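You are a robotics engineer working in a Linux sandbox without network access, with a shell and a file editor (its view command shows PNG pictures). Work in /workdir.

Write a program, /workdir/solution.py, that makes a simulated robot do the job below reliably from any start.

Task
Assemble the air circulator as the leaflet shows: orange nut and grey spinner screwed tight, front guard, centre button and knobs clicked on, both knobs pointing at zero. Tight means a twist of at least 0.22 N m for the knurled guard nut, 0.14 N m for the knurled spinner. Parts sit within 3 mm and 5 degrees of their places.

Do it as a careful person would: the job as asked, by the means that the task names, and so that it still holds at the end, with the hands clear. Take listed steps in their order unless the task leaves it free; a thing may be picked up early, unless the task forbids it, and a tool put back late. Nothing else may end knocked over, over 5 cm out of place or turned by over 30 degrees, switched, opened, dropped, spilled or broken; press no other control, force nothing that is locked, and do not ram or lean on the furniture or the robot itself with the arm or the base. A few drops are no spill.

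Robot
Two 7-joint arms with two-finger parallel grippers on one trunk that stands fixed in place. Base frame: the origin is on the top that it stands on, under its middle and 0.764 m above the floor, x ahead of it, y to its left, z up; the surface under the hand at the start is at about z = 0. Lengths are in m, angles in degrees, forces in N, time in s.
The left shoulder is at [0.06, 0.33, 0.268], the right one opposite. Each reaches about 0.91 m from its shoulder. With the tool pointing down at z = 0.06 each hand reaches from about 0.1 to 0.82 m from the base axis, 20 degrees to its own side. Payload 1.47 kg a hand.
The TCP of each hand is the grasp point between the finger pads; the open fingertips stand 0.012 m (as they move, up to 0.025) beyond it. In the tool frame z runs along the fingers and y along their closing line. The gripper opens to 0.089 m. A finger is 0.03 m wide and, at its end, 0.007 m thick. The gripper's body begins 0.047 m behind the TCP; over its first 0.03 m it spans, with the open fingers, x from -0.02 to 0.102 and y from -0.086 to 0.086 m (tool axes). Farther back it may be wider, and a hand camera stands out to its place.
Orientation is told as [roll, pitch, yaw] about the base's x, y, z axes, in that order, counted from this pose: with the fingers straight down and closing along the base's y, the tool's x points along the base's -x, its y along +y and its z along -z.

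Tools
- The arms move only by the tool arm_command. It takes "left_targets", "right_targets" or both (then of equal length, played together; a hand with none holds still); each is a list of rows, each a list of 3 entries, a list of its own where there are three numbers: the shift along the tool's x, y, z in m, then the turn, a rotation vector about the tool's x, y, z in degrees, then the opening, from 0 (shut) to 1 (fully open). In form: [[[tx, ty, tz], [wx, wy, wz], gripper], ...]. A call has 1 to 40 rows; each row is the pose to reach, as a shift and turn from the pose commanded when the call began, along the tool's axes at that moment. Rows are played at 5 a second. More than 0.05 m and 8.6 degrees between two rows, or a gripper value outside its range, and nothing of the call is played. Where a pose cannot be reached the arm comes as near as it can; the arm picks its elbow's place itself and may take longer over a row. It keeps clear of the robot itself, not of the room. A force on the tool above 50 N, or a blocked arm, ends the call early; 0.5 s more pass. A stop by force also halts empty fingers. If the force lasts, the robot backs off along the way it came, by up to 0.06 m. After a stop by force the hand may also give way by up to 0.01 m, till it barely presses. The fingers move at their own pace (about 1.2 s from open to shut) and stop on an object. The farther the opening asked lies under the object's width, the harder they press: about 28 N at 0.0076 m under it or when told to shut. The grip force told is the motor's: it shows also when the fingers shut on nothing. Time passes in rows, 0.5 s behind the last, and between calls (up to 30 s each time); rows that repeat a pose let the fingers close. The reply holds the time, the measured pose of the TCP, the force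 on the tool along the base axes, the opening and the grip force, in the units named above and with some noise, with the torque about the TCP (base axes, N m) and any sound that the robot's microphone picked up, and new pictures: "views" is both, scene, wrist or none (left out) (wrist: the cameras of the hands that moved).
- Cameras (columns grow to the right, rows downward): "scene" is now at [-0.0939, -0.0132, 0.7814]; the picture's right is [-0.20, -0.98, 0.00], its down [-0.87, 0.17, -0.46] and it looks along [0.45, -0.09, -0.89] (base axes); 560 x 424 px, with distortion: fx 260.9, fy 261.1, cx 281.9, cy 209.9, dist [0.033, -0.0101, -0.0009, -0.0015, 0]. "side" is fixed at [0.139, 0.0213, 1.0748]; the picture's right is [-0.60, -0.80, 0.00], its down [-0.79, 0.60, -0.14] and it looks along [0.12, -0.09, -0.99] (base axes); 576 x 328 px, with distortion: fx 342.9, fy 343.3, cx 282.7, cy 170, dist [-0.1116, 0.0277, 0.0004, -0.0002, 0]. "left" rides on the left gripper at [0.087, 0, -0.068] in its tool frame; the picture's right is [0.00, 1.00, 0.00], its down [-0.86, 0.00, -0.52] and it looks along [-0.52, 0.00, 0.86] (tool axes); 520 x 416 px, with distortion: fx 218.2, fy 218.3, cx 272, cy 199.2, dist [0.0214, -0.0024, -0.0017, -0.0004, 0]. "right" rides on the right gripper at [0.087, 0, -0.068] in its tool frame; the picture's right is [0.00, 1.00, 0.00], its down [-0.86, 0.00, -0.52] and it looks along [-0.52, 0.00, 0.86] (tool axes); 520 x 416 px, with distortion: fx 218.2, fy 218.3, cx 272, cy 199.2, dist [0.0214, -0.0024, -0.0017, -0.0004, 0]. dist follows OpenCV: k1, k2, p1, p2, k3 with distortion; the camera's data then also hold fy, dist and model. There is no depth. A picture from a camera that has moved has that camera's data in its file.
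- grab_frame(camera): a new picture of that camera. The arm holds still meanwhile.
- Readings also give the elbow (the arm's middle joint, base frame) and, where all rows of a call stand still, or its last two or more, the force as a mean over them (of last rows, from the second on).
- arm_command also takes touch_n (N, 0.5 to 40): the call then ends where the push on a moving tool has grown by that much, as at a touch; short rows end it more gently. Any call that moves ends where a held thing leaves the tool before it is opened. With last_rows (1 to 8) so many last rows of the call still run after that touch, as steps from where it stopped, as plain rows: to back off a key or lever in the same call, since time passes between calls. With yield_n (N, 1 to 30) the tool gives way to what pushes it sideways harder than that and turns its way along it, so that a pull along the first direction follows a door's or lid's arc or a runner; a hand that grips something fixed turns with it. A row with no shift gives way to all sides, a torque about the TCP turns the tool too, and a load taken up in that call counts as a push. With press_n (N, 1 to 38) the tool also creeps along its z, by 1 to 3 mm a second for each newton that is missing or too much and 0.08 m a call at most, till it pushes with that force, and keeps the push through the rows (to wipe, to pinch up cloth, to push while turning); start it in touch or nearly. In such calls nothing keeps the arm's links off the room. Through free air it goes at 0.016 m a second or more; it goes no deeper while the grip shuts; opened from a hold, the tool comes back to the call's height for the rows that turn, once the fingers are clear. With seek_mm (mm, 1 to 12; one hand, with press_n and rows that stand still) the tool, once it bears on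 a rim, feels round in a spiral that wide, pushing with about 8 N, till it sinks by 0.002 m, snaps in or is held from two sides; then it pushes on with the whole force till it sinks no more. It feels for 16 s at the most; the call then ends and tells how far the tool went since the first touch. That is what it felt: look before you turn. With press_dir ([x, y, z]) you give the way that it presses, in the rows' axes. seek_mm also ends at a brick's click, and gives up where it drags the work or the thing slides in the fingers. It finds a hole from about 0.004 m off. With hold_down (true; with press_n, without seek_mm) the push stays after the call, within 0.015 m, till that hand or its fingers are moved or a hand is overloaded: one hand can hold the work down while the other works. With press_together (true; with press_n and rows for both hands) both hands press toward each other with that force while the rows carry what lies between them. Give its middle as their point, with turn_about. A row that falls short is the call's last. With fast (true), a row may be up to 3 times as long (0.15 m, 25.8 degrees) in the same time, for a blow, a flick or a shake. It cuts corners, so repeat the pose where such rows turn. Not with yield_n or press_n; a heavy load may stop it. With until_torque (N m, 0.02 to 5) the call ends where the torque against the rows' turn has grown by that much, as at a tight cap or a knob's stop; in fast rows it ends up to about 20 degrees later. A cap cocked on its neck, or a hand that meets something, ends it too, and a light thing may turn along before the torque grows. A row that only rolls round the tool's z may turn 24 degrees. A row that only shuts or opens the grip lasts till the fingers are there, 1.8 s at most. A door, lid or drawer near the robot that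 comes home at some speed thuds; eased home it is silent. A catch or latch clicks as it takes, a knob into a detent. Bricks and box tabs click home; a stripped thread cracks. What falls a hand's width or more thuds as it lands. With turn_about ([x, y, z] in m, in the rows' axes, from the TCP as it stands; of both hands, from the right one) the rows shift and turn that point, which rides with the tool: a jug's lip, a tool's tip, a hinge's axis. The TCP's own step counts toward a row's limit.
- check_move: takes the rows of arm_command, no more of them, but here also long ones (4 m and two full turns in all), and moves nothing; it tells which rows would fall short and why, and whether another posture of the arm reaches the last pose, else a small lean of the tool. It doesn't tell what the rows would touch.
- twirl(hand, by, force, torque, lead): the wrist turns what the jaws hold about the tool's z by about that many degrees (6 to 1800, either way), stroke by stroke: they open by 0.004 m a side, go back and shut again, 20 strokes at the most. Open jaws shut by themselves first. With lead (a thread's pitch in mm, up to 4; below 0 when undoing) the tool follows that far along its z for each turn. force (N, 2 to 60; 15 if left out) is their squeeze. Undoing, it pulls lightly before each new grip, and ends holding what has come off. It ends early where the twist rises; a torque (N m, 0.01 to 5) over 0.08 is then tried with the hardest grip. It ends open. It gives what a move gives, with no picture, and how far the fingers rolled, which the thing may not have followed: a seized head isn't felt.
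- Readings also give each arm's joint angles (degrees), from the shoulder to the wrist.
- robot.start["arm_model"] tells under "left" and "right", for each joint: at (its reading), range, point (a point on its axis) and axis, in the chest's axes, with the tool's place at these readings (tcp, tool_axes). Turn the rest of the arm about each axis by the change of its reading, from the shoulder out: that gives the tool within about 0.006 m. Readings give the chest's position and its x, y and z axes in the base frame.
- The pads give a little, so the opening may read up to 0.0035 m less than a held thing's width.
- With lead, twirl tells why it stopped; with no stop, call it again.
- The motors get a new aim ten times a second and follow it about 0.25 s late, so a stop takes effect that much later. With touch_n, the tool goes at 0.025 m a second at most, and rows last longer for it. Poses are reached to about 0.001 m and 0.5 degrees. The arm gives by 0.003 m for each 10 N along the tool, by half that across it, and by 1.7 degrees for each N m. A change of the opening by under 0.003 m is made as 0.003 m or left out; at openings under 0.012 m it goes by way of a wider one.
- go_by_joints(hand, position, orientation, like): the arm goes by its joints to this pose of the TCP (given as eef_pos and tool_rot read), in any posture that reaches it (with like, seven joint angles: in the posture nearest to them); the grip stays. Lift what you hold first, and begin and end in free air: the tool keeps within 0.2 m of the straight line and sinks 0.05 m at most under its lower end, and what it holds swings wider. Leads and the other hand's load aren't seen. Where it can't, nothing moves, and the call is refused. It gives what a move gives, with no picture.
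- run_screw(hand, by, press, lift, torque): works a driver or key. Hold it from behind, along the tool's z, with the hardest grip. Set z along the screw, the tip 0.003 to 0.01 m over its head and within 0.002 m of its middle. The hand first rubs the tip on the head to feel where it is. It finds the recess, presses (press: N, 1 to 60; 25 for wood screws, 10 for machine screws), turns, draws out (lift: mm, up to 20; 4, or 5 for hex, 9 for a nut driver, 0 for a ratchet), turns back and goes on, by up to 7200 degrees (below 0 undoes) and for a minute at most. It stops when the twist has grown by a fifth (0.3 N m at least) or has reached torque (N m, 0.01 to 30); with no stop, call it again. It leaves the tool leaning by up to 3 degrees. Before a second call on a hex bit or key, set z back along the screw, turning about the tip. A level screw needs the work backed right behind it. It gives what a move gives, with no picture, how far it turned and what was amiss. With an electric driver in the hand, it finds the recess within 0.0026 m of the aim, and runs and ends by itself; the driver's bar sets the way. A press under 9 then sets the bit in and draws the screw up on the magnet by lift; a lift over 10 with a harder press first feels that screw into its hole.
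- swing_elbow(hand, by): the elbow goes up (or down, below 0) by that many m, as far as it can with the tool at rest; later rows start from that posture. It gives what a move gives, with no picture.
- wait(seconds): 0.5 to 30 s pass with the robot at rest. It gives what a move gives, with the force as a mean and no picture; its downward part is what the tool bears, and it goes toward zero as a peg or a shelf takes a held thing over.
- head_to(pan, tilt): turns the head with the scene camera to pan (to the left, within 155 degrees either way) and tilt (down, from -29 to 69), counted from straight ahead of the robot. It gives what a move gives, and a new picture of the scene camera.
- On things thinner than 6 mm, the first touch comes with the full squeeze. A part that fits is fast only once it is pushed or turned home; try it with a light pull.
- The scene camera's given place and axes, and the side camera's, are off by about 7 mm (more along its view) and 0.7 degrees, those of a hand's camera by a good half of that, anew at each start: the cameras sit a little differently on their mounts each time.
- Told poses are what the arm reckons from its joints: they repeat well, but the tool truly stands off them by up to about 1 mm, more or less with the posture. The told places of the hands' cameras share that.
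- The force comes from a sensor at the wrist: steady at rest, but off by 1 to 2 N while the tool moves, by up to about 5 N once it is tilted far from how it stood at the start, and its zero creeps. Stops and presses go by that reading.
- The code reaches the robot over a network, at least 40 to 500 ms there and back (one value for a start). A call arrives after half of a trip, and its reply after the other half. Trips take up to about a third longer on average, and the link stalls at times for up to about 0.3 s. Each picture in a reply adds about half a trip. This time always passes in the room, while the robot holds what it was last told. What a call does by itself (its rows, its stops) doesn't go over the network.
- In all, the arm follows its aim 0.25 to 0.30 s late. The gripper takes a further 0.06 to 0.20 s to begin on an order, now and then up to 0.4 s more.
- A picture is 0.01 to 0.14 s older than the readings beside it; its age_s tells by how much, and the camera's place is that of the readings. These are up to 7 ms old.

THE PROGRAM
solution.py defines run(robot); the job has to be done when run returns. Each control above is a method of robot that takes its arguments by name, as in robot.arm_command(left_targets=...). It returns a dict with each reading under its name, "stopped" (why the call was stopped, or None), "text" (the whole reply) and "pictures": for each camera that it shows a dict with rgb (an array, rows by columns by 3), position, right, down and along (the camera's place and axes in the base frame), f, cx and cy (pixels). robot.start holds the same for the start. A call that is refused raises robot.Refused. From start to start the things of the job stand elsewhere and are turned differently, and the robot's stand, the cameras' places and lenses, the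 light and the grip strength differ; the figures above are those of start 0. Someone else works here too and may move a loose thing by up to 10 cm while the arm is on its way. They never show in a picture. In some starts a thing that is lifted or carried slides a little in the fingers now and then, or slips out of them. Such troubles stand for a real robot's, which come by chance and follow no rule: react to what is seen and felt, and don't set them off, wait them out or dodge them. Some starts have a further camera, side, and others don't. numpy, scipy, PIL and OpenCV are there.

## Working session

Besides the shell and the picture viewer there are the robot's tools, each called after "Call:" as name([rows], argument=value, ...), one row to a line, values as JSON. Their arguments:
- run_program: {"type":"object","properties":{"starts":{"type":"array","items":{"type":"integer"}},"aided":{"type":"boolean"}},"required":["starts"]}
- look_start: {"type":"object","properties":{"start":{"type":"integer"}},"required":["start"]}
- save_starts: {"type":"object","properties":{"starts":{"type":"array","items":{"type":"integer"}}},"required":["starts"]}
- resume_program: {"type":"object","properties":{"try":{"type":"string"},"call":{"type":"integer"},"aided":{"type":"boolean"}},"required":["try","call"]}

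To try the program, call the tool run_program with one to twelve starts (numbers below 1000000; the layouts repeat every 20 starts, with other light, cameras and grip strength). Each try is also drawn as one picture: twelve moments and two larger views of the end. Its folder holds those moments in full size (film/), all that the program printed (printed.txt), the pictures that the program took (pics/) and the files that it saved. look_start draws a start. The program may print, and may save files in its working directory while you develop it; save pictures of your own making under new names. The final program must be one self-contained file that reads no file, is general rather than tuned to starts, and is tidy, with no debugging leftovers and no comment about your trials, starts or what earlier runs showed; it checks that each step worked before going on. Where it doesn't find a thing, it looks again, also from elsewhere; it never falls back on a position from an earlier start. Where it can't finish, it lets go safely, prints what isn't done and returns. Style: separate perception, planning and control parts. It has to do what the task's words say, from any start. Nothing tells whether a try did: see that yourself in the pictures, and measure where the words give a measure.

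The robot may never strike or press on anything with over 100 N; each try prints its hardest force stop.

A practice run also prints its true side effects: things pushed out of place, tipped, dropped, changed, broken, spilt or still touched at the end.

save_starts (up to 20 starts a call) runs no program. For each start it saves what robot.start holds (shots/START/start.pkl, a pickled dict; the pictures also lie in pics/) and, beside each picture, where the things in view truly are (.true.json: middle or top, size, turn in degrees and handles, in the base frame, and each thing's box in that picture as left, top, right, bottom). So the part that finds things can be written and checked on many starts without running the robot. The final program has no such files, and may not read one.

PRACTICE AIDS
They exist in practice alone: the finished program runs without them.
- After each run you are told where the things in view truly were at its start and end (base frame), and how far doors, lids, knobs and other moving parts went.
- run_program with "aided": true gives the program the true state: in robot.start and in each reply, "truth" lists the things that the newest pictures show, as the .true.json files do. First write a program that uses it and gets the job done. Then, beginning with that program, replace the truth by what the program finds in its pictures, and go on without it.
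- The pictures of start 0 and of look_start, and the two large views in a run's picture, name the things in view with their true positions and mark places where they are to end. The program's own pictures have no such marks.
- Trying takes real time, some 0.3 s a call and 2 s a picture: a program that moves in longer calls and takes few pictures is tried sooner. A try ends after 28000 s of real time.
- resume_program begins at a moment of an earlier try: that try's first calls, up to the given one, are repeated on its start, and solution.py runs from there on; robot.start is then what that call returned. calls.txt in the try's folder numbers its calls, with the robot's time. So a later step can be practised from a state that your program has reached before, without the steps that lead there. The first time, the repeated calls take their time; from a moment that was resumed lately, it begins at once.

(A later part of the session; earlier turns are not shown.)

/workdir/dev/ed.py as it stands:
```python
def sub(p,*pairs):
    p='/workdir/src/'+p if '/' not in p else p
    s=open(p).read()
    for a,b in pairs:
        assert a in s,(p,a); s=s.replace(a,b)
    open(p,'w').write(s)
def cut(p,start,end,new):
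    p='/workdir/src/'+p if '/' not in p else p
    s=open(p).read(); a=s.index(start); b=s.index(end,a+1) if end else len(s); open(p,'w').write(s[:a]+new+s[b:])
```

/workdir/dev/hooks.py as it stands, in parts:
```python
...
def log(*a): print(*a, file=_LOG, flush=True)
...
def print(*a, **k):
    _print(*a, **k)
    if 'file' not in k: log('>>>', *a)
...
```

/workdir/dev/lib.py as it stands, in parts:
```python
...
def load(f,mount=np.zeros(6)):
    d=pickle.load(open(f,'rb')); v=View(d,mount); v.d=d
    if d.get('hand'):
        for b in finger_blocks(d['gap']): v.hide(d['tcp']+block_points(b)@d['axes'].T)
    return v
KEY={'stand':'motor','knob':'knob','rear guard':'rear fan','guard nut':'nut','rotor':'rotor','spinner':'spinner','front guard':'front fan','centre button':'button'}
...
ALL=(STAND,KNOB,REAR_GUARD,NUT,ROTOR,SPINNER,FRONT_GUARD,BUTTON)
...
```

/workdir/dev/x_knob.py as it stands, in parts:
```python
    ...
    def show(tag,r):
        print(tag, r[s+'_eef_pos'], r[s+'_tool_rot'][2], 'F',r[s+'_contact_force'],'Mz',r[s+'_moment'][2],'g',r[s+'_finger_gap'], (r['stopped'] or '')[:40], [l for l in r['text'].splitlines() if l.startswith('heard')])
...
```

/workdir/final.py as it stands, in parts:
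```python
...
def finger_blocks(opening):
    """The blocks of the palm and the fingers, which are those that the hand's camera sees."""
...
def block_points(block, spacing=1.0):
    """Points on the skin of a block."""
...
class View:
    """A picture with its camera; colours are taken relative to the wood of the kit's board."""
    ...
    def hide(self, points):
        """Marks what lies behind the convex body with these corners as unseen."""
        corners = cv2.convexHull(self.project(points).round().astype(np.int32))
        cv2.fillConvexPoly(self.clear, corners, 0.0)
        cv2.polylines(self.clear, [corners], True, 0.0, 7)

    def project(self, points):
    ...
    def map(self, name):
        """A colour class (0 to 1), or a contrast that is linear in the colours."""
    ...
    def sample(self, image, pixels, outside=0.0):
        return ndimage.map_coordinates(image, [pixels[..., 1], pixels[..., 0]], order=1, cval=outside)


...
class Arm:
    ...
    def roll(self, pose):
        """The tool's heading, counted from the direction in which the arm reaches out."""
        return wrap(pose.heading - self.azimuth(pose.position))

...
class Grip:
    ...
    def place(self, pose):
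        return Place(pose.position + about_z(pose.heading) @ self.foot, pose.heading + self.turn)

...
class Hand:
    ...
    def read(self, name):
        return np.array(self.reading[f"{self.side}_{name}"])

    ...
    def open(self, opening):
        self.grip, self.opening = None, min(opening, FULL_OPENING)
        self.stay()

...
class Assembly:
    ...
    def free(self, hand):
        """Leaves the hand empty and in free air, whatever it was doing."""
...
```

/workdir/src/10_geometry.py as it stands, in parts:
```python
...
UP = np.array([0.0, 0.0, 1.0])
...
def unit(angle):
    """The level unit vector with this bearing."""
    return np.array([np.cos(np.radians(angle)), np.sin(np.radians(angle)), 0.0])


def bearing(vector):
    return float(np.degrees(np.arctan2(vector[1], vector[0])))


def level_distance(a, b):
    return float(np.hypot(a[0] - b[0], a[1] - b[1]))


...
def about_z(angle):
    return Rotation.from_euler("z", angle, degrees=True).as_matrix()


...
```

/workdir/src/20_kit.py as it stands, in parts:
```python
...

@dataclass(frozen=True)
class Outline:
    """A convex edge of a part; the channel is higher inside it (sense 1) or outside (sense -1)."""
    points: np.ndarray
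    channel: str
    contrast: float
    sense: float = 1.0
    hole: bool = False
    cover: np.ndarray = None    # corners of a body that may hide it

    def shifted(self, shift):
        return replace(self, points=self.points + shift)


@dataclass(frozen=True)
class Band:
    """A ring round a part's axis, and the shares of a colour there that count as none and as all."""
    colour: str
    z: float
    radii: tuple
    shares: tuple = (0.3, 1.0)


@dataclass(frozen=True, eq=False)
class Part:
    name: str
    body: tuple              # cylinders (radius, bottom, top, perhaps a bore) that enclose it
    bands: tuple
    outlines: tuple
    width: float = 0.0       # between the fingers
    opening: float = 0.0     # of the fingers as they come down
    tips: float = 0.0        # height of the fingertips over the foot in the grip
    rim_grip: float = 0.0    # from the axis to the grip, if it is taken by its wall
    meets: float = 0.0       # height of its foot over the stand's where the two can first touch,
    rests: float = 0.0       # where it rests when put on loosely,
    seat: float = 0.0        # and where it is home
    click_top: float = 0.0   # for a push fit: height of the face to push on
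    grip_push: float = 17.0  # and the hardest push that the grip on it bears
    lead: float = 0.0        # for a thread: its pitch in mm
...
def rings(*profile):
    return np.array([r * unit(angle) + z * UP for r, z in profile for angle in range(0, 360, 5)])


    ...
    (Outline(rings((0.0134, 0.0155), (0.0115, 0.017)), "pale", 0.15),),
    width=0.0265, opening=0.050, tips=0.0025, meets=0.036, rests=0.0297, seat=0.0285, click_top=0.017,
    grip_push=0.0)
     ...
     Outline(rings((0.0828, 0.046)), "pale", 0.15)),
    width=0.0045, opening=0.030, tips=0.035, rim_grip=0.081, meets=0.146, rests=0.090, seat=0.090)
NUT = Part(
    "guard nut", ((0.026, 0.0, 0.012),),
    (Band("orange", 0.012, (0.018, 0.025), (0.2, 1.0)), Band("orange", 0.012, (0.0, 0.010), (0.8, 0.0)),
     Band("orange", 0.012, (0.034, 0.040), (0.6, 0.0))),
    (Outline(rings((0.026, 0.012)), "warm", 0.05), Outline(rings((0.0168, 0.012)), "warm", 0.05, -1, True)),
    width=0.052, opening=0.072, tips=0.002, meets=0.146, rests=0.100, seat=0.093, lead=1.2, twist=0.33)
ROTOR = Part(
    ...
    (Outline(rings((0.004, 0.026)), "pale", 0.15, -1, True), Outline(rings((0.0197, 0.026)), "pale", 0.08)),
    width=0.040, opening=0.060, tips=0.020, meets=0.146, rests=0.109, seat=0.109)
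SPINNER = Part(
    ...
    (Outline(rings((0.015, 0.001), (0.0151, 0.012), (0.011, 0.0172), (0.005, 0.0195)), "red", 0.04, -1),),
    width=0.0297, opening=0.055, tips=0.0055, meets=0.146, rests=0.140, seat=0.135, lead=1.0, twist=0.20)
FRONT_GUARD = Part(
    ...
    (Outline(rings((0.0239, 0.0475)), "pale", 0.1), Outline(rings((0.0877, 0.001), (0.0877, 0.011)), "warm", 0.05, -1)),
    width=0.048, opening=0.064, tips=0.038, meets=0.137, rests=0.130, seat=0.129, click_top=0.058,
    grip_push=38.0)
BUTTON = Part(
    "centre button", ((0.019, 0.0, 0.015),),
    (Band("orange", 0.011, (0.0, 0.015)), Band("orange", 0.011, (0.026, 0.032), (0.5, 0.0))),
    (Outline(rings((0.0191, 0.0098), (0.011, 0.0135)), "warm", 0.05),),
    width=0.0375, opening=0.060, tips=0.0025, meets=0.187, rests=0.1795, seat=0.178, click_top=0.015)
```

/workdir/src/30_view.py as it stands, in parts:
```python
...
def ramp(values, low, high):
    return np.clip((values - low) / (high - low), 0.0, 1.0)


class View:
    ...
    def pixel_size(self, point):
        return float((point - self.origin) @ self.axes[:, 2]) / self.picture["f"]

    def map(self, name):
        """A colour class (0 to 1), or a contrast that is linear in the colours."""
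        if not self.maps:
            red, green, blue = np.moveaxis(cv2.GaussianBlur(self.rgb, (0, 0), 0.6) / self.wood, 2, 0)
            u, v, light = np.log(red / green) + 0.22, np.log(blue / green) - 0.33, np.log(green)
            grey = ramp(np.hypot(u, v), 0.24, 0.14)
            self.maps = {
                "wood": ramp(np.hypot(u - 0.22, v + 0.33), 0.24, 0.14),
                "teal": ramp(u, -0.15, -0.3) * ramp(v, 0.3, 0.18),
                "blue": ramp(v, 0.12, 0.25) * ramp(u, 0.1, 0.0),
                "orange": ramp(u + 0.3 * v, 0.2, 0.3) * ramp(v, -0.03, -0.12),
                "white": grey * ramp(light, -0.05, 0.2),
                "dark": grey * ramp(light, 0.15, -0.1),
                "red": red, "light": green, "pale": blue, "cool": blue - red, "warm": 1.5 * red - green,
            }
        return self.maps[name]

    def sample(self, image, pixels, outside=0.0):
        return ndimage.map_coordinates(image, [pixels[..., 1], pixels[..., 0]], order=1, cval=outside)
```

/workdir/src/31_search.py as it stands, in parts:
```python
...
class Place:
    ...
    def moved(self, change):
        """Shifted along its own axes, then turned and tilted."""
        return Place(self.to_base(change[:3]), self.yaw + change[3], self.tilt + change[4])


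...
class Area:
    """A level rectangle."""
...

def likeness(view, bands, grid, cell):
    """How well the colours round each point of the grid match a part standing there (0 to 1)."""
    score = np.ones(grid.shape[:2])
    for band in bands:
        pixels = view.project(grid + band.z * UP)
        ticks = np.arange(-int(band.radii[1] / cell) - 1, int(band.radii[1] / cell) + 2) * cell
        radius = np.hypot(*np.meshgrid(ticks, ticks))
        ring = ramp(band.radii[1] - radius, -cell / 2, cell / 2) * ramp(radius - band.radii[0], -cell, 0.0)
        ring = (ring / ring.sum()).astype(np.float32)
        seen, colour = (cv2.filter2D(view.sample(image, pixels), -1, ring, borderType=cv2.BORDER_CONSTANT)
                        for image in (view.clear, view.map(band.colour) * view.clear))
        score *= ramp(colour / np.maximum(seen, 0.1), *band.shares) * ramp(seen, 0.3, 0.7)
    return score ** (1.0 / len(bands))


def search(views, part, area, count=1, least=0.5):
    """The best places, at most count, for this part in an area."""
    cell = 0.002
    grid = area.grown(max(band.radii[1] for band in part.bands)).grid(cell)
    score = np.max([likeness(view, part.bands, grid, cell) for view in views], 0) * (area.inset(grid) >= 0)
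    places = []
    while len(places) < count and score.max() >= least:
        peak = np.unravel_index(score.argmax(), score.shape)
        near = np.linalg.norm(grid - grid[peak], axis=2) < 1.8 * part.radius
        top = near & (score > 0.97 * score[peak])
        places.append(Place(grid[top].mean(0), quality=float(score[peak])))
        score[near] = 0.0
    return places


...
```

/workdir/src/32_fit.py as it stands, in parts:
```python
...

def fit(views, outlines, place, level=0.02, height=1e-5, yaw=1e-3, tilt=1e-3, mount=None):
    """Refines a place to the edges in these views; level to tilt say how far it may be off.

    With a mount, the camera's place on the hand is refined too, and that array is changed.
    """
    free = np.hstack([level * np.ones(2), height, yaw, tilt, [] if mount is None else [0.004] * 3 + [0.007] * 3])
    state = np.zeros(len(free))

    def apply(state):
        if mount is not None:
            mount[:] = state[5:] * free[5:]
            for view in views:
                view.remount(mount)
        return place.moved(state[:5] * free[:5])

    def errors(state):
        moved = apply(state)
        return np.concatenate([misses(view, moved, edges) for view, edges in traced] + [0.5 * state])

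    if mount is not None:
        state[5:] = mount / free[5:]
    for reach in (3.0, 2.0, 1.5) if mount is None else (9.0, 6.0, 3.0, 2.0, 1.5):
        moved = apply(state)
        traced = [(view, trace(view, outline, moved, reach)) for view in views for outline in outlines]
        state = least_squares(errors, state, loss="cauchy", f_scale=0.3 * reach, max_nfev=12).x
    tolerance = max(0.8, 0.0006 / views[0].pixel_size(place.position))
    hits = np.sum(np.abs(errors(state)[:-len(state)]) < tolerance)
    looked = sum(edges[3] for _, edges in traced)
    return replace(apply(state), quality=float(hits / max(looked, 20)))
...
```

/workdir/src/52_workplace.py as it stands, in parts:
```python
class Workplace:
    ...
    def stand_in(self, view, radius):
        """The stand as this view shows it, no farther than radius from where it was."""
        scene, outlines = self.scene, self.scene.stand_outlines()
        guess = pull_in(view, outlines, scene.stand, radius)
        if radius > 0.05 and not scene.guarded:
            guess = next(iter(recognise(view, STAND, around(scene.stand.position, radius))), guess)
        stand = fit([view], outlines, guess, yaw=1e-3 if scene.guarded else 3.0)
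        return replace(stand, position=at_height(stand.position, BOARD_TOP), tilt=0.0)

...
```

```bash
cd /workdir; cp -r src src_049; cat > /tmp/e.py <<'E'
exec(open('dev/ed.py').read())
cut('31_search.py','@dataclass(frozen=True)\nclass Place:','@dataclass(frozen=True)\nclass Area:','''@dataclass(frozen=True)
class Place:
    """Where a thing is: the middle of its foot, its bearing, and the turn that tips it from upright."""
    position: np.ndarray
    yaw: float = 0.0
    tip: Rotation = Rotation.identity()
    quality: float = 0.0    # how well it was seen, 0 to 1

    @cached_property
    def axes(self):
        return self.tip.as_matrix() @ about_z(self.yaw)

    @property
    def tilt(self):
        return float(np.degrees(np.arccos(np.clip(self.axes[2, 2], -1.0, 1.0))))

    def tilt_toward(self, heading):
        return bearing([self.axes[2, 2], self.axes[:, 2] @ unit(heading)])

    def to_base(self, points):
        return self.position + points @ self.axes.T

    def to_local(self, points):
        return (points - self.position) @ self.axes


''')
sub('10_geometry.py',('''@dataclass(frozen=True)
class Pose:''','''def tipping(tilt, heading):
    """The turn that tips an upright thing by this angle toward a bearing."""
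    return Rotation.from_rotvec(tilt * unit(heading + 90.0), degrees=True)


@dataclass(frozen=True)
class Pose:'''))
sub('32_fit.py',('level=0.02, height=1e-5, yaw=1e-3, tilt=1e-3, mount=None):','height=1e-5, yaw=1e-3, mount=None):'),
 ('level to tilt say how far it may be off.','height and yaw say how far these may be off.'),
 ('np.hstack([level * np.ones(2), height, yaw, tilt, [] if','np.hstack([0.02, 0.02, height, yaw, [] if'),
 ('mount[:] = state[5:] * free[5:]','mount[:] = state[4:] * free[4:]'),
 ('return place.moved(state[:5] * free[:5])','return Place(place.position + state[:3] * free[:3], place.yaw + state[3] * free[3])'),
 ('state[5:] = mount / free[5:]','state[4:] = mount / free[4:]'))
sub('52_workplace.py',(', tilt=0.0)',')'))
sub('20_kit.py',('''@dataclass(frozen=True, eq=False)
class Part:''','''@dataclass(frozen=True)
class Looks:
    """How a part shows however it lies: a blob of colour round a point on its axis, and coloured edges."""
    colour: str
    middle: float    # height of that point over the foot
    radii: tuple     # within which the colour shows, and beyond which it does not
    edges: tuple     # rings, each as colour, radius, height and the angle by which it faces upward
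    share: float = 0.9

    @property
    def bands(self):
        inner, outer = self.radii
        return (Band(self.colour, 0.0, (0.0, inner), (0.3 * self.share, self.share)),
                Band(self.colour, 0.0, (outer, outer + 0.007), (0.8, 0.1)))


@dataclass(frozen=True, eq=False)
class Part:'''),
('''    outlines: tuple
''','''    outlines: tuple
    looks: Looks = None
'''),
('''    width=0.0265,''','''    Looks("white", 0.0085, (0.009, 0.020), (("white", 0.0134, 0.0, -45), ("white", 0.0134, 0.016, 45))),
    width=0.0265,'''),
('''    width=0.0045,''','''    Looks("white", 0.002, (0.033, 0.042), (("white", 0.0337, 0.002, 0), ("white", 0.0175, 0.002, 180),
                                           ("white", 0.0828, 0.044, 0), ("white", 0.0828, 0.046, 45)), 0.7),
    width=0.0045,'''),
('''    width=0.052,''','''    Looks("orange", 0.006, (0.026, 0.034), (("orange", 0.026, 0.0, -45), ("orange", 0.026, 0.012, 45),
                                            ("orange", 0.0168, 0.012, 135), ("orange", 0.0168, 0.0, 225)), 0.65),
    width=0.052,'''),
('''    width=0.040,''','''    Looks("blue", 0.012, (0.060, 0.075), (("blue", 0.0197, 0.026, 45), ("blue", 0.0197, 0.0, -45),
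                                          ("blue", 0.064, 0.010, 0), ("blue", 0.066, 0.010, 0)), 0.65),
    width=0.040,'''),
('''    width=0.0297,''','''    Looks("dark", 0.009, (0.010, 0.022), (("dark", 0.015, 0.0, -45), ("dark", 0.015, 0.012, 20),
                                          ("dark", 0.011, 0.0172, 55), ("dark", 0.005, 0.0195, 80))),
    width=0.0297,'''),
('''    width=0.048,''','''    Looks("white", 0.046, (0.022, 0.040), (("white", 0.024, 0.048, 30), ("white", 0.024, 0.038, -30),
                                           ("teal", 0.0877, 0.001, -30), ("teal", 0.0877, 0.011, 30))),
    width=0.048,'''),
('''    width=0.0375,''','''    Looks("orange", 0.007, (0.012, 0.026), (("orange", 0.0191, 0.0, -45), ("orange", 0.0191, 0.0098, 30),
                                            ("orange", 0.011, 0.0135, 75))),
    width=0.0375,'''))
open('src/34_stray.py','w').write('''

def blobs(views, part, area, count):
    """Points over an area, at any height, round which two views show the part's colour in its size."""
    cell = max(0.003, part.looks.radii[0] / 8)
    level = area.grid(cell)
    grid = np.array([level + z * UP for z in np.arange(0.0, 0.21, 0.007)])
    score = np.array([np.sort([likeness(view, part.looks.bands, layer, cell) for view in views], 0)[-3:]
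                      for layer in grid])
    score = score.mean(1) * (score[:, -2] > 0.55)
    points = []
    while len(points) < count and score.max() > 0.0:
        peak = np.unravel_index(score.argmax(), score.shape)
        near = np.linalg.norm((grid - grid[peak]) * (1.0, 1.0, 0.5), axis=3) < part.looks.radii[1]
        points.append(grid[near & (score > 0.95 * score[peak])].mean(0))
        score[near] = 0.0
    return points


def colour_match(views, part, middles, axes, margin):
    """For each pose, how well the part's colours show inside its edges and not a margin outside them."""
    across = np.cross(axes, (0.6, 0.64, 0.48))
    across /= np.linalg.norm(across, axis=1, keepdims=True)
    angles = np.linspace(0.0, 2 * np.pi, 28, endpoint=False)[:, None]
    spokes = np.cos(angles) * across[:, None] + np.sin(angles) * np.cross(axes, across)[:, None]
    score = np.zeros(len(axes))
    for colour, radius, height, facing in part.looks.edges:
        for weight, offset in ((1.0, -0.0012), (-0.5, margin)):
            r, z, _ = (radius, height - part.looks.middle, 0.0) + offset * unit(facing)
            points = (middles + z * axes)[:, None] + r * spokes
            for view in views:
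                image = view.clear * (view.map(colour) - 0.3)
                score += weight * view.sample(image, view.project(points)).mean(1)
    return score / (len(views) * len(part.looks.edges))


def shows_bore(views, part, middle, axis):
    """Whether the end that this axis points to is darker in the middle than round it."""
    end = Place(middle + axis * part.height / 2, tip=Rotation.align_vectors([axis], [UP])[0])
    hole, face = (end.to_base(rings((radius, 0.0))) for radius in (0.0015, 0.009))
    ratios = [view.sample(view.map("light"), view.project(hole), 1.0).mean()
              / np.median(view.sample(view.map("light"), view.project(face), 1.0)) for view in views]
    return np.median(ratios)


def examine(views, part, point):
    """The place of a part that lies near this point in any attitude, by a random search that closes in."""
    random = np.random.default_rng(0)
    middles, axes = np.tile(point, (150, 1)), random.normal(size=(150, 3))
    for spread in np.geomspace(1.0, 0.05, 10):
        middles, axes = (np.vstack([best] + [best + random.normal(0.0, size * spread, best.shape) for _ in range(24)])
                         for best, size in ((middles, 0.005), (axes, 0.3)))
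        axes /= np.linalg.norm(axes, axis=1, keepdims=True)
        score = colour_match(views, part, middles, axes, max(0.004 * spread, 0.0015))
        best = np.argsort(-score)[:50]
        middles, axes = middles[best], axes[best]
    middle, axis = middles[0], axes[0]
    return Place(middle - part.looks.middle * axis, 0.0, tipping(bearing([axis[2], np.hypot(*axis[:2])]), bearing(axis)),
                 float(score.max()))
''')
E
python /tmp/e.py
cat > dev/t_stray.py <<'E'
exec(open('dev/lib.py').read())
# usage: t_stray.py run:part:look,look,.. ...
P={p.name.split()[0]:p for p in ALL}; P['nut']=NUT; P['button']=BUTTON
def ld(run,n):
    f=sorted(glob.glob(f'runs/*{run}/{int(n):03d}_*.pkl'))[-1]; d=pickle.load(open(f,'rb')); v=View(d,d['mount'],d['wood']); v.d=d
    for b in finger_blocks(d['gap']): v.hide(d['tcp']+block_points(b)@d['axes'].T)
    return v
def draw(v,part,pl,size=250):
    pts=pl.to_base(rings(*[(r,z) for _,r,z,_ in part.looks.edges])); px=v.project(pts)
    c=(px.max(0)+px.min(0))/2; h=(px.max(0)-px.min(0)).max()/2*1.25+8; k=size/(2*h)
    im=cv2.warpAffine(np.ascontiguousarray(v.picture['rgb'][:,:,::-1]),np.array([[k,0,size/2-k*c[0]],[0,k,size/2-k*c[1]]]),(size,size),flags=cv2.INTER_CUBIC)
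    for u in ((px-c)*k+size/2)[::2]: cv2.circle(im,tuple(np.round(u).astype(int)),1,(0,255,0),-1)
    return im
if __name__=='__main__':
  ims=[]
  for a in sys.argv[1:]:
    run,name,ns=a.split(':'); part=P[name]; vs=[ld(run,n) for n in ns.split(',')]
    T={tuple(t['centre']):t['tilt'] for v in vs for t in v.d['truth'] if KEY[part.name] in t['name']}
    t0=time.time(); pts=blobs(vs,part,Area(Place(np.array([0.4,0,0.004])),np.array([0.35,0.65])),4); t1=time.time()
    print(a,'truth',T,f'{t1-t0:.1f}s')
    res=[]
    for p in pts:
        pl=examine(vs,part,p); c=pl.to_base(part.height/2*UP); res.append(pl)
        ax=pl.axes[:,2]; ax=ax*np.sign(ax[2])
        print('   ',(p*1e3).round(),'->',(c*1e3).round(1),f'tilt {pl.tilt:.0f} q {pl.quality:.2f} err {min([np.linalg.norm(c-t) for t in T],default=1)*1e3:.1f} bore {shows_bore(vs,part,c,ax):.2f}')
    if res: ims+=[draw(v,part,max(res,key=lambda p:p.quality)) for v in vs[:3]]
  print(f'{(time.time()-t1)/max(1,len(pts)):.1f}s each'); tile(ims,6,'v/a.png')
E
ls runs/049_start123/*.pkl | sed 's/.*\///' | sed -n '51,64p;85,92p' | tr '\n' ' '; ls runs/049_start104/*.pkl | sed 's/.*\///' | sed -n '109,122p' | tr '\n' ' '; 
OMP_NUM_THREADS=1 python dev/t_stray.py 049_start107:knob:21,22,23 049_start114:spinner:50,51,52 049_start123:rotor:51,52,53,58 049_start123:spinner:87,88,89 049_start104:front:109,110,111,112,113,114,115
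```

```text
051_rotor_recover.pkl 052_rotor_inspect_stand.pkl 053_spinner_inspect_stand.pkl 054_spinner_locate.pkl 055_spinner_locate.pkl 056_spinner_grasp.pkl 057_spinner_inspect_stand.pkl 058_spinner_recover.pkl 059_spinner_inspect_stand.pkl 060_spinner_inspect_stand.pkl 061_spinner_locate.pkl 062_spinner_locate.pkl 063_spinner_grasp.pkl 064_spinner_recover.pkl 085_spinner_recover.pkl 086_spinner_inspect_stand.pkl 087_spinner_find.pkl 088_spinner_inspect_stand.pkl 089_spinner_locate.pkl 090_spinner_recover.pkl 091_spinner_inspect_stand.pkl 092_spinner_find.pkl 109_front_find.pkl 110_front_find.pkl 111_front_find.pkl 112_front_board_view.pkl 113_front_board_view.pkl 114_front_board_view.pkl 115_front_board_view.pkl 116_front_board_view.pkl 117_front_board_view.pkl 118_front_board_view.pkl 119_front_board_view.pkl 120_front_board_view.pkl 121_front_board_view.pkl 122_front_recover.pkl 049_start107:knob:21,22,23 truth {(0.267, 0.087, 0.046): 0, (0.249, -0.248, 0.018): 0} 2.8s
    [267.  90.  51.] -> [266.1  90.9  48.3] tilt 22 q 0.49 err 4.6 bore 0.98
    [351.  45. 107.] -> [353.9  44.4 111.1] tilt 178 q 0.44 err 116.6 bore 0.62
    [369.  39.  86.] -> [355.4  44.  109.2] tilt 125 q 0.42 err 116.9 bore 1.03
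    [266.  79.  74.] -> [266.3  90.   49. ] tilt 63 q 0.44 err 4.3 bore 1.05
049_start114:spinner:50,51,52 truth {(0.487, -0.179, 0.01): 180} 2.6s
    [ 475. -188.   19.] -> [ 472.8 -180.7   10.2] tilt 103 q 0.49 err 14.3 bore 0.69
    [ 526. -199.   97.] -> [ 534.6 -201.8   72.8] tilt 88 q 0.40 err 82.1 bore 1.00
    [ 534. -209.   33.] -> [ 540.3 -208.7   33.9] tilt 102 q 0.40 err 65.5 bore 1.00
    [ 474. -132.   16.] -> [ 472.7 -155.8    9.4] tilt 103 q 0.46 err 27.3 bore 1.08
049_start123:rotor:51,52,53,58 truth {(0.47, 0.108, 0.14): 39, (0.469, 0.109, 0.14): 39} 0.8s
    [500. 465.  37.] -> [512.6 468.4  49.5] tilt 140 q 0.33 err 373.2 bore 0.98
    [507. 413.  72.] -> [525.7 408.1  54.5] tilt 138 q 0.35 err 316.2 bore 1.00
    [457. 123. 136.] -> [455.2 118.1 116.3] tilt 109 q 0.41 err 28.9 bore 1.20
    [365. 169.  51.] -> [362.5 164.4  26.4] tilt 123 q 0.37 err 165.3 bore 1.01
049_start123:spinner:87,88,89 truth {(0.265, -0.042, 0.019): 180} 2.5s
    [264. -41.  23.] -> [268.2 -43.5  26.8] tilt 114 q 0.52 err 8.6 bore 0.93
    [116. 281.   6.] -> [ 93.  271.    1.2] tilt 143 q 0.38 err 357.6 bore 1.21
    [278. -42.  37.] -> [268.1 -43.6  26.7] tilt 113 q 0.52 err 8.5 bore 0.93
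    [ 91. 308.   8.] -> [ 90.  284.5  -4. ] tilt 139 q 0.37 err 371.2 bore 0.86
049_start104:front:109,110,111,112,113,114,115 truth {(0.31, 0.387, 0.038): 164} 6.8s
    [487.  49.  33.] -> [507.7  47.8  21.3] tilt 98 q 0.12 err 393.0 bore 1.00
    [ 339. -264.  134.] -> [ 342.9 -273.9  138.8] tilt 131 q 0.05 err 669.4 bore 1.02
    [487. 383.  11.] -> [501.9 384.2  -4.5] tilt 117 q 0.10 err 196.6 bore 1.00
    [484. 216.  22.] -> [497.5 225.6  28.5] tilt 116 q 0.10 err 247.6 bore 1.00
0.9s each
```

View /workdir/v/a.png

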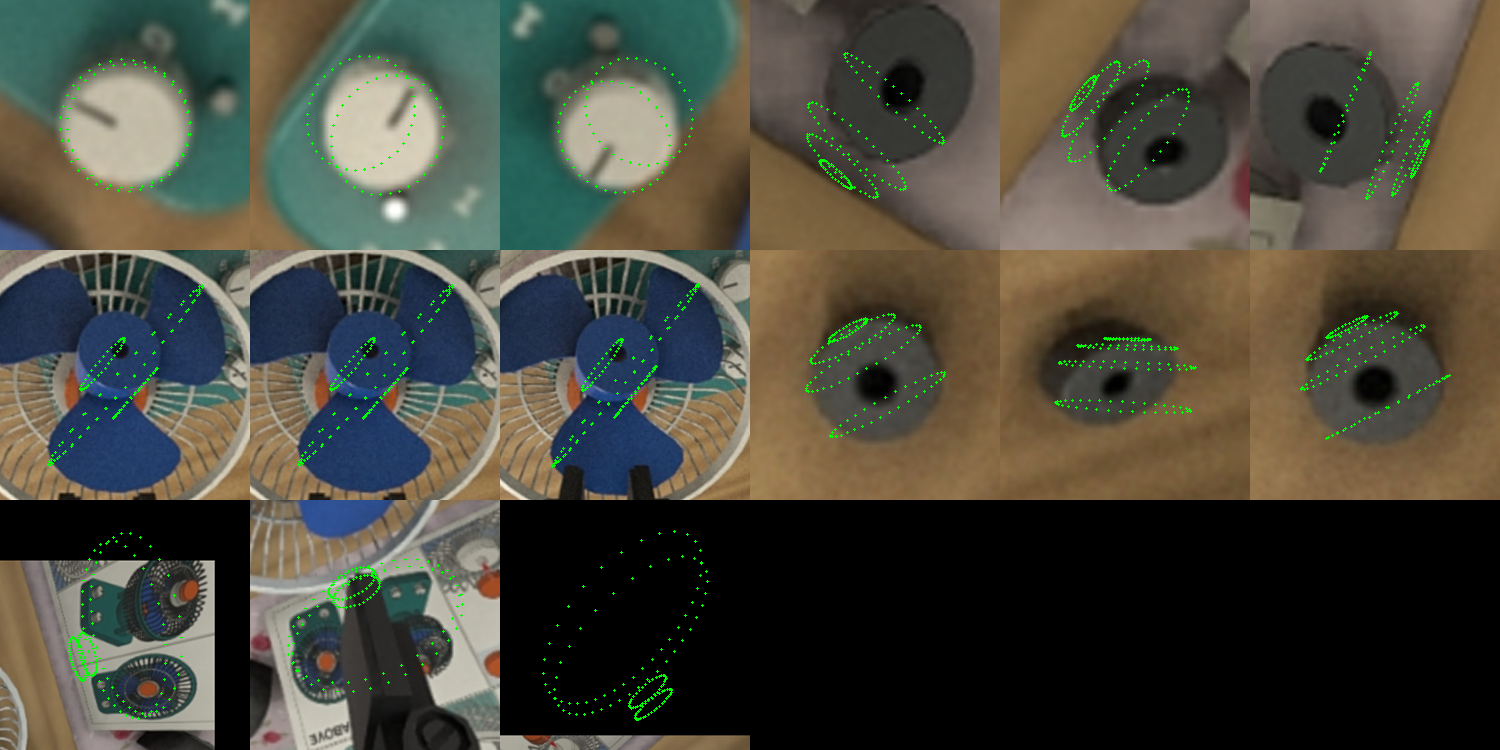

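```bash
cd /workdir; cat > /tmp/e.py <<'E'
exec(open('dev/ed.py').read())
import re
cut('20_kit.py','@dataclass(frozen=True)\nclass Looks:','@dataclass(frozen=True, eq=False)\nclass Part:','''@dataclass(frozen=True)
class Edge:
    """The silhouette of some rings (radius, height) of a part, with its colour inside, or outside for a hole."""
    colour: str
    profile: tuple
    face: int = 0    # it shows only from above (1), only from below (-1), or from all sides
    hole: bool = False


@dataclass(frozen=True)
class Looks:
    """How a part shows however it lies: as a blob of colour round a point on its axis, and by its edges."""
    middle: float    # height of that point over the foot
    radii: tuple     # within which the first edge's colour shows, and beyond which it does not
    edges: tuple


''')
s=open('src/20_kit.py').read()
new={'0.0265':'''    Looks(0.0085, (0.009, 0.019), (
        Edge("white", ((0.0134, 0.0), (0.0134, 0.0155), (0.0115, 0.017))), Edge("white", ((0.0128, 0.0165),), 1),
        Edge("white", ((0.0134, 0.0),), -1), Edge("white", ((0.0035, 0.0),), -1, True))),
''','0.0045':'''    Looks(0.002, (0.033, 0.040), (
        Edge("white", ((0.0337, 0.0), (0.0337, 0.003))), Edge("white", ((0.0175, 0.002),), hole=True),
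        Edge("white", ((0.0828, 0.041), (0.0828, 0.046))))),
''','0.052':'''    Looks(0.006, (0.026, 0.032), (
        Edge("orange", ((0.026, 0.0), (0.026, 0.012))), Edge("orange", ((0.0168, 0.012),), 1, True),
        Edge("orange", ((0.0168, 0.0),), -1, True))),
''','0.040':'''    Looks(0.012, (0.060, 0.072), (
        Edge("blue", ((0.066, 0.010),)), Edge("blue", ((0.0197, 0.0), (0.0197, 0.026))),
        Edge("blue", ((0.0197, 0.026),), 1), Edge("blue", ((0.004, 0.026),), 1, True))),
''','0.0297':'''    Looks(0.009, (0.010, 0.020), (
        Edge("dark", ((0.015, 0.0), (0.015, 0.012), (0.011, 0.0172), (0.005, 0.0195))),
        Edge("dark", ((0.004, 0.0),), -1, True))),
''','0.048':'''    Looks(0.046, (0.022, 0.030), (
        Edge("white", ((0.024, 0.038), (0.024, 0.048))), Edge("white", ((0.024, 0.048),), 1),
        Edge("teal", ((0.0877, 0.0), (0.0877, 0.011))))),
''','0.0375':'''    Looks(0.007, (0.012, 0.024), (
        Edge("orange", ((0.0191, 0.0), (0.0191, 0.0098), (0.011, 0.0135))), Edge("orange", ((0.005, 0.0),), -1, True))),
'''}
for w,t in new.items():
    b=s.index(f'    width={w},'); a=s.rindex('    Looks(',0,b); s=s[:a]+t+s[b:]
open('src/20_kit.py','w').write(s)
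sub('30_view.py',('''                "red": red,''','''                "tones": np.log(np.dstack([red, green, blue]) + 0.15),
                "red": red,'''),
('''        return ndimage.map_coordinates(image, [pixels[..., 1], pixels[..., 0]], order=1, cval=outside)''',
'''        if image.ndim == 3:
            return cv2.remap(image, pixels.astype(np.float32), None, cv2.INTER_LINEAR, borderMode=cv2.BORDER_REPLICATE)
        return ndimage.map_coordinates(image, [pixels[..., 1], pixels[..., 0]], order=1)'''),
('def sample(self, image, pixels, outside=0.0):','def sample(self, image, pixels):'))
open('src/34_stray.py','w').write('''

def blob_map(view, looks, grid, cell):
    """How much it looks, at each point of a level grid, like a blob of the part's colour that stands out."""
    pixels, (inner, outer) = view.project(grid), looks.radii
    colour, seen, tones = (view.sample(image, pixels) for image in (
        view.map(looks.edges[0].colour), view.clear, view.map("tones")))
    disc, ring = ring_kernel((0.0, inner), cell), ring_kernel((outer, outer + 0.007), cell)
    contrast = np.linalg.norm(cv2.filter2D(tones, -1, disc) - cv2.filter2D(tones, -1, ring), axis=2)
    alone = 1.0 - 0.6 * cv2.filter2D(colour, -1, ring)
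    return cv2.filter2D(colour * seen, -1, disc) * alone * np.tanh(contrast / 0.3)


def blobs(views, part, area, count):
    """The points over an area, at any height, round which most views show a blob like this part."""
    cell = max(0.003, part.looks.radii[0] / 8)
    grid = np.array([area.grid(cell) + z * UP for z in np.arange(0.0, 0.21, 0.007)])
    best = np.array([np.sort([blob_map(view, part.looks, layer, cell) for view in views], 0)[-3:] for layer in grid])
    score = best.mean(1) * (best[:, -2] > 0.2)
    points = []
    while len(points) < count and score.max() > 0.0:
        peak = np.unravel_index(score.argmax(), score.shape)
        near = np.linalg.norm((grid - grid[peak]) * (1.0, 1.0, 0.4), axis=3) < part.looks.radii[1]
        points.append(grid[near & (score > 0.95 * score[peak])].mean(0))
        score[near] = 0.0
    return points


def silhouettes(view, profile, feet, axes, count):
    """For each place of a body of rings, its outline in the picture as a polygon."""
    ray = feet.mean(0) - view.origin
    across = np.cross(view.axes[:, 1], ray)
    angles = np.linspace(0.0, 2 * np.pi, count, endpoint=False)[:, None]
    normals = normalised(np.cos(angles) * across + np.sin(angles) * np.cross(normalised(ray), across))
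    along = (axes @ normals.T)[..., None]
    radii, heights = np.array(profile).T
    ring = (along * heights + np.sqrt(1.0 - along ** 2) * radii).argmax(2)[..., None]
    spokes = normalised(normals - along * axes[:, None])
    return view.project(feet[:, None] + heights[ring] * axes[:, None] + radii[ring] * spokes)


def edge_match(view, part, feet, axes, blur):
    """For each place, the lengths of the part's edges that show within some pixels, and that should show."""
    layers = np.dstack([view.map("tones"), view.clear])
    matched, expected = np.zeros((2, len(feet)))
    for edge in part.looks.edges:
        corners = silhouettes(view, edge.profile, feet, axes, int(12 + 500 * edge.profile[0][0]))
        sides = np.roll(corners, -1, 1) - corners
        step = (-blur if edge.hole else blur) * normalised(sides)[..., ::-1] * (1, -1)
        inside, outside = (view.sample(layers, corners + sides / 2 + way) for way in (-step, step))
        colour = view.sample(view.map(edge.colour), corners + sides / 2 - step)
        contrast = np.tanh(np.linalg.norm((inside - outside)[..., :3], axis=2) / 0.3)
        facing = edge.face * np.sum(normalised(view.origin - feet) * axes, 1) > 0.15 * abs(edge.face) - 0.01
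        length = np.linalg.norm(sides, axis=2) * inside[..., 3] * outside[..., 3] * facing[:, None]
        matched += np.sum(length * contrast * (0.3 + 0.7 * colour), 1)
        expected += length.sum(1)
    return np.array([matched, expected]) * view.pixel_size(feet.mean(0))


def examine(views, part, point):
    """The place of a part that lies near this point in any attitude, by a random search that closes in."""
    random = np.random.default_rng(0)
    middles, axes = np.tile(point, (200, 1)), normalised(random.normal(size=(200, 3)))
    for spread in np.geomspace(1.0, 0.05, 12):
        middles, axes = (np.vstack([best] + [best + random.normal(0.0, size * spread, best.shape) for _ in range(19)])
                         for best, size in ((middles, 0.005), (axes, 0.3)))
        axes = normalised(axes)
        feet = middles - part.looks.middle * axes
        matched, expected = sum(edge_match(view, part, feet, axes, 1.0 + 3.0 * spread) for view in views)
        ranks = np.argsort(0.3 * expected - matched)
        kinds = np.unique(np.round(2.0 * axes[ranks]), axis=0, return_index=True)[1]
        best = ranks[np.union1d(np.arange(30), np.sort(kinds)[:30])]
        middles, axes = middles[best], axes[best]
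    return Place(feet[best[0]], 0.0, Rotation.align_vectors(axes[:1], [UP])[0],
                 float(matched[best[0]] / max(expected[best[0]], 8 * part.radius)))
''')
cut('31_search.py','def likeness(','def search(','''def ring_kernel(radii, cell):
    ticks = np.arange(-int(radii[1] / cell) - 1, int(radii[1] / cell) + 2) * cell
    radius = np.hypot(*np.meshgrid(ticks, ticks))
    ring = ramp(radii[1] - radius, -cell / 2, cell / 2) * ramp(radius - radii[0], -cell, 0.0)
    return (ring / ring.sum()).astype(np.float32)


def likeness(view, bands, grid, cell):
    """How well the colours round each point of the grid match a part standing there (0 to 1)."""
    score = np.ones(grid.shape[:2])
    for band in bands:
        pixels, ring = view.project(grid + band.z * UP), ring_kernel(band.radii, cell)
        seen, colour = (cv2.filter2D(view.sample(image, pixels), -1, ring, borderType=cv2.BORDER_CONSTANT)
                        for image in (view.clear, view.map(band.colour) * view.clear))
        score *= ramp(colour / np.maximum(seen, 0.1), *band.shares) * ramp(seen, 0.3, 0.7)
    return score ** (1.0 / len(bands))


''')
sub('10_geometry.py',('def level_distance(','''def normalised(vectors):
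    return vectors / np.maximum(np.linalg.norm(vectors, axis=-1, keepdims=True), 1e-9)


def level_distance('''))
sub('30_view.py',('borderMode=cv2.BORDER_REPLICATE','borderValue=0.0'))
sub('dev/t_stray.py',('rings(*[(r,z) for _,r,z,_ in part.looks.edges])','rings(*[p for e in part.looks.edges for p in e.profile])'),(' bore {shows_bore(vs,part,c,ax):.2f}',''))
E
python /tmp/e.py; OMP_NUM_THREADS=1 python dev/t_stray.py 049_start107:knob:21,22,23 049_start114:spinner:50,51,52 049_start123:rotor:51,52,53,58 049_start123:spinner:87,88,89 049_start104:front:112,113,114,115,116,117,118,119
```

```text
049_start107:knob:21,22,23 truth {(0.267, 0.087, 0.046): 0, (0.249, -0.248, 0.018): 0} 2.9s
    [267.  90.  52.] -> [266.6  89.7  46.5] tilt 174 q 0.80 err 2.8
    [351.  45. 105.] -> [354.2  45.4 110.5] tilt 166 q 0.57 err 116.2
    [369.  40.  86.] -> [354.3  45.4 110.2] tilt 166 q 0.57 err 116.1
    [164.  -0. 105.] -> [159.9 -11.3  99.5] tilt 48 q 0.21 err 154.9
049_start114:spinner:50,51,52 truth {(0.487, -0.179, 0.01): 180} 2.6s
    [ 479. -183.   22.] -> [ 484.5 -180.2   10.8] tilt 177 q 0.88 err 2.9
    [ 542. -209.   23.] -> [ 544.8 -205.6   30.7] tilt 107 q 0.65 err 66.9
    [ 533. -199.   82.] -> [ 539.6 -207.9   81.2] tilt 117 q 0.60 err 93.1
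    [ 495. -171.   10.] -> [ 484.6 -180.3   10.8] tilt 177 q 0.88 err 2.8
049_start123:rotor:51,52,53,58 truth {(0.47, 0.108, 0.14): 39, (0.469, 0.109, 0.14): 39} 1.2s
    [503. 484.  20.] -> [508.3 459.    1.2] tilt 64 q 0.84 err 378.5
    [352. 171.   9.] -> [348.9 172.6   9.4] tilt 161 q 0.50 err 188.5
    [507. 420.  65.] -> [509.7 403.3  52.2] tilt 52 q 0.78 err 309.8
    [448. 110.  91.] -> [455.1 108.4  95.4] tilt 83 q 0.81 err 46.7
049_start123:spinner:87,88,89 truth {(0.265, -0.042, 0.019): 180} 2.7s
    [265. -41.  25.] -> [263.4 -38.8  19.6] tilt 159 q 0.69 err 3.6
    [ 51. -17.   4.] -> [ 36.4 -23.6   6.2] tilt 52 q 0.54 err 229.7
    [52.  4.  4.] -> [47.  -7.6  9.7] tilt 53 q 0.56 err 220.8
    [274. -57.  67.] -> [265.4 -41.6  32.6] tilt 157 q 0.52 err 13.7
049_start104:front:112,113,114,115,116,117,118,119 truth {(0.31, 0.387, 0.038): 164} 9.0s
    [491. 446.  10.] -> [493.5 458.6  24.1] tilt 122 q 0.38 err 197.5
    [311. 383.  34.] -> [310.7 385.8  35.5] tilt 164 q 0.85 err 2.9
    [475. 401.  56.] -> [498.8 426.4  75.4] tilt 119 q 0.45 err 196.4
    [486. 423.  30.] -> [492.6 449.9  36.3] tilt 123 q 0.36 err 193.2
3.0s each
```

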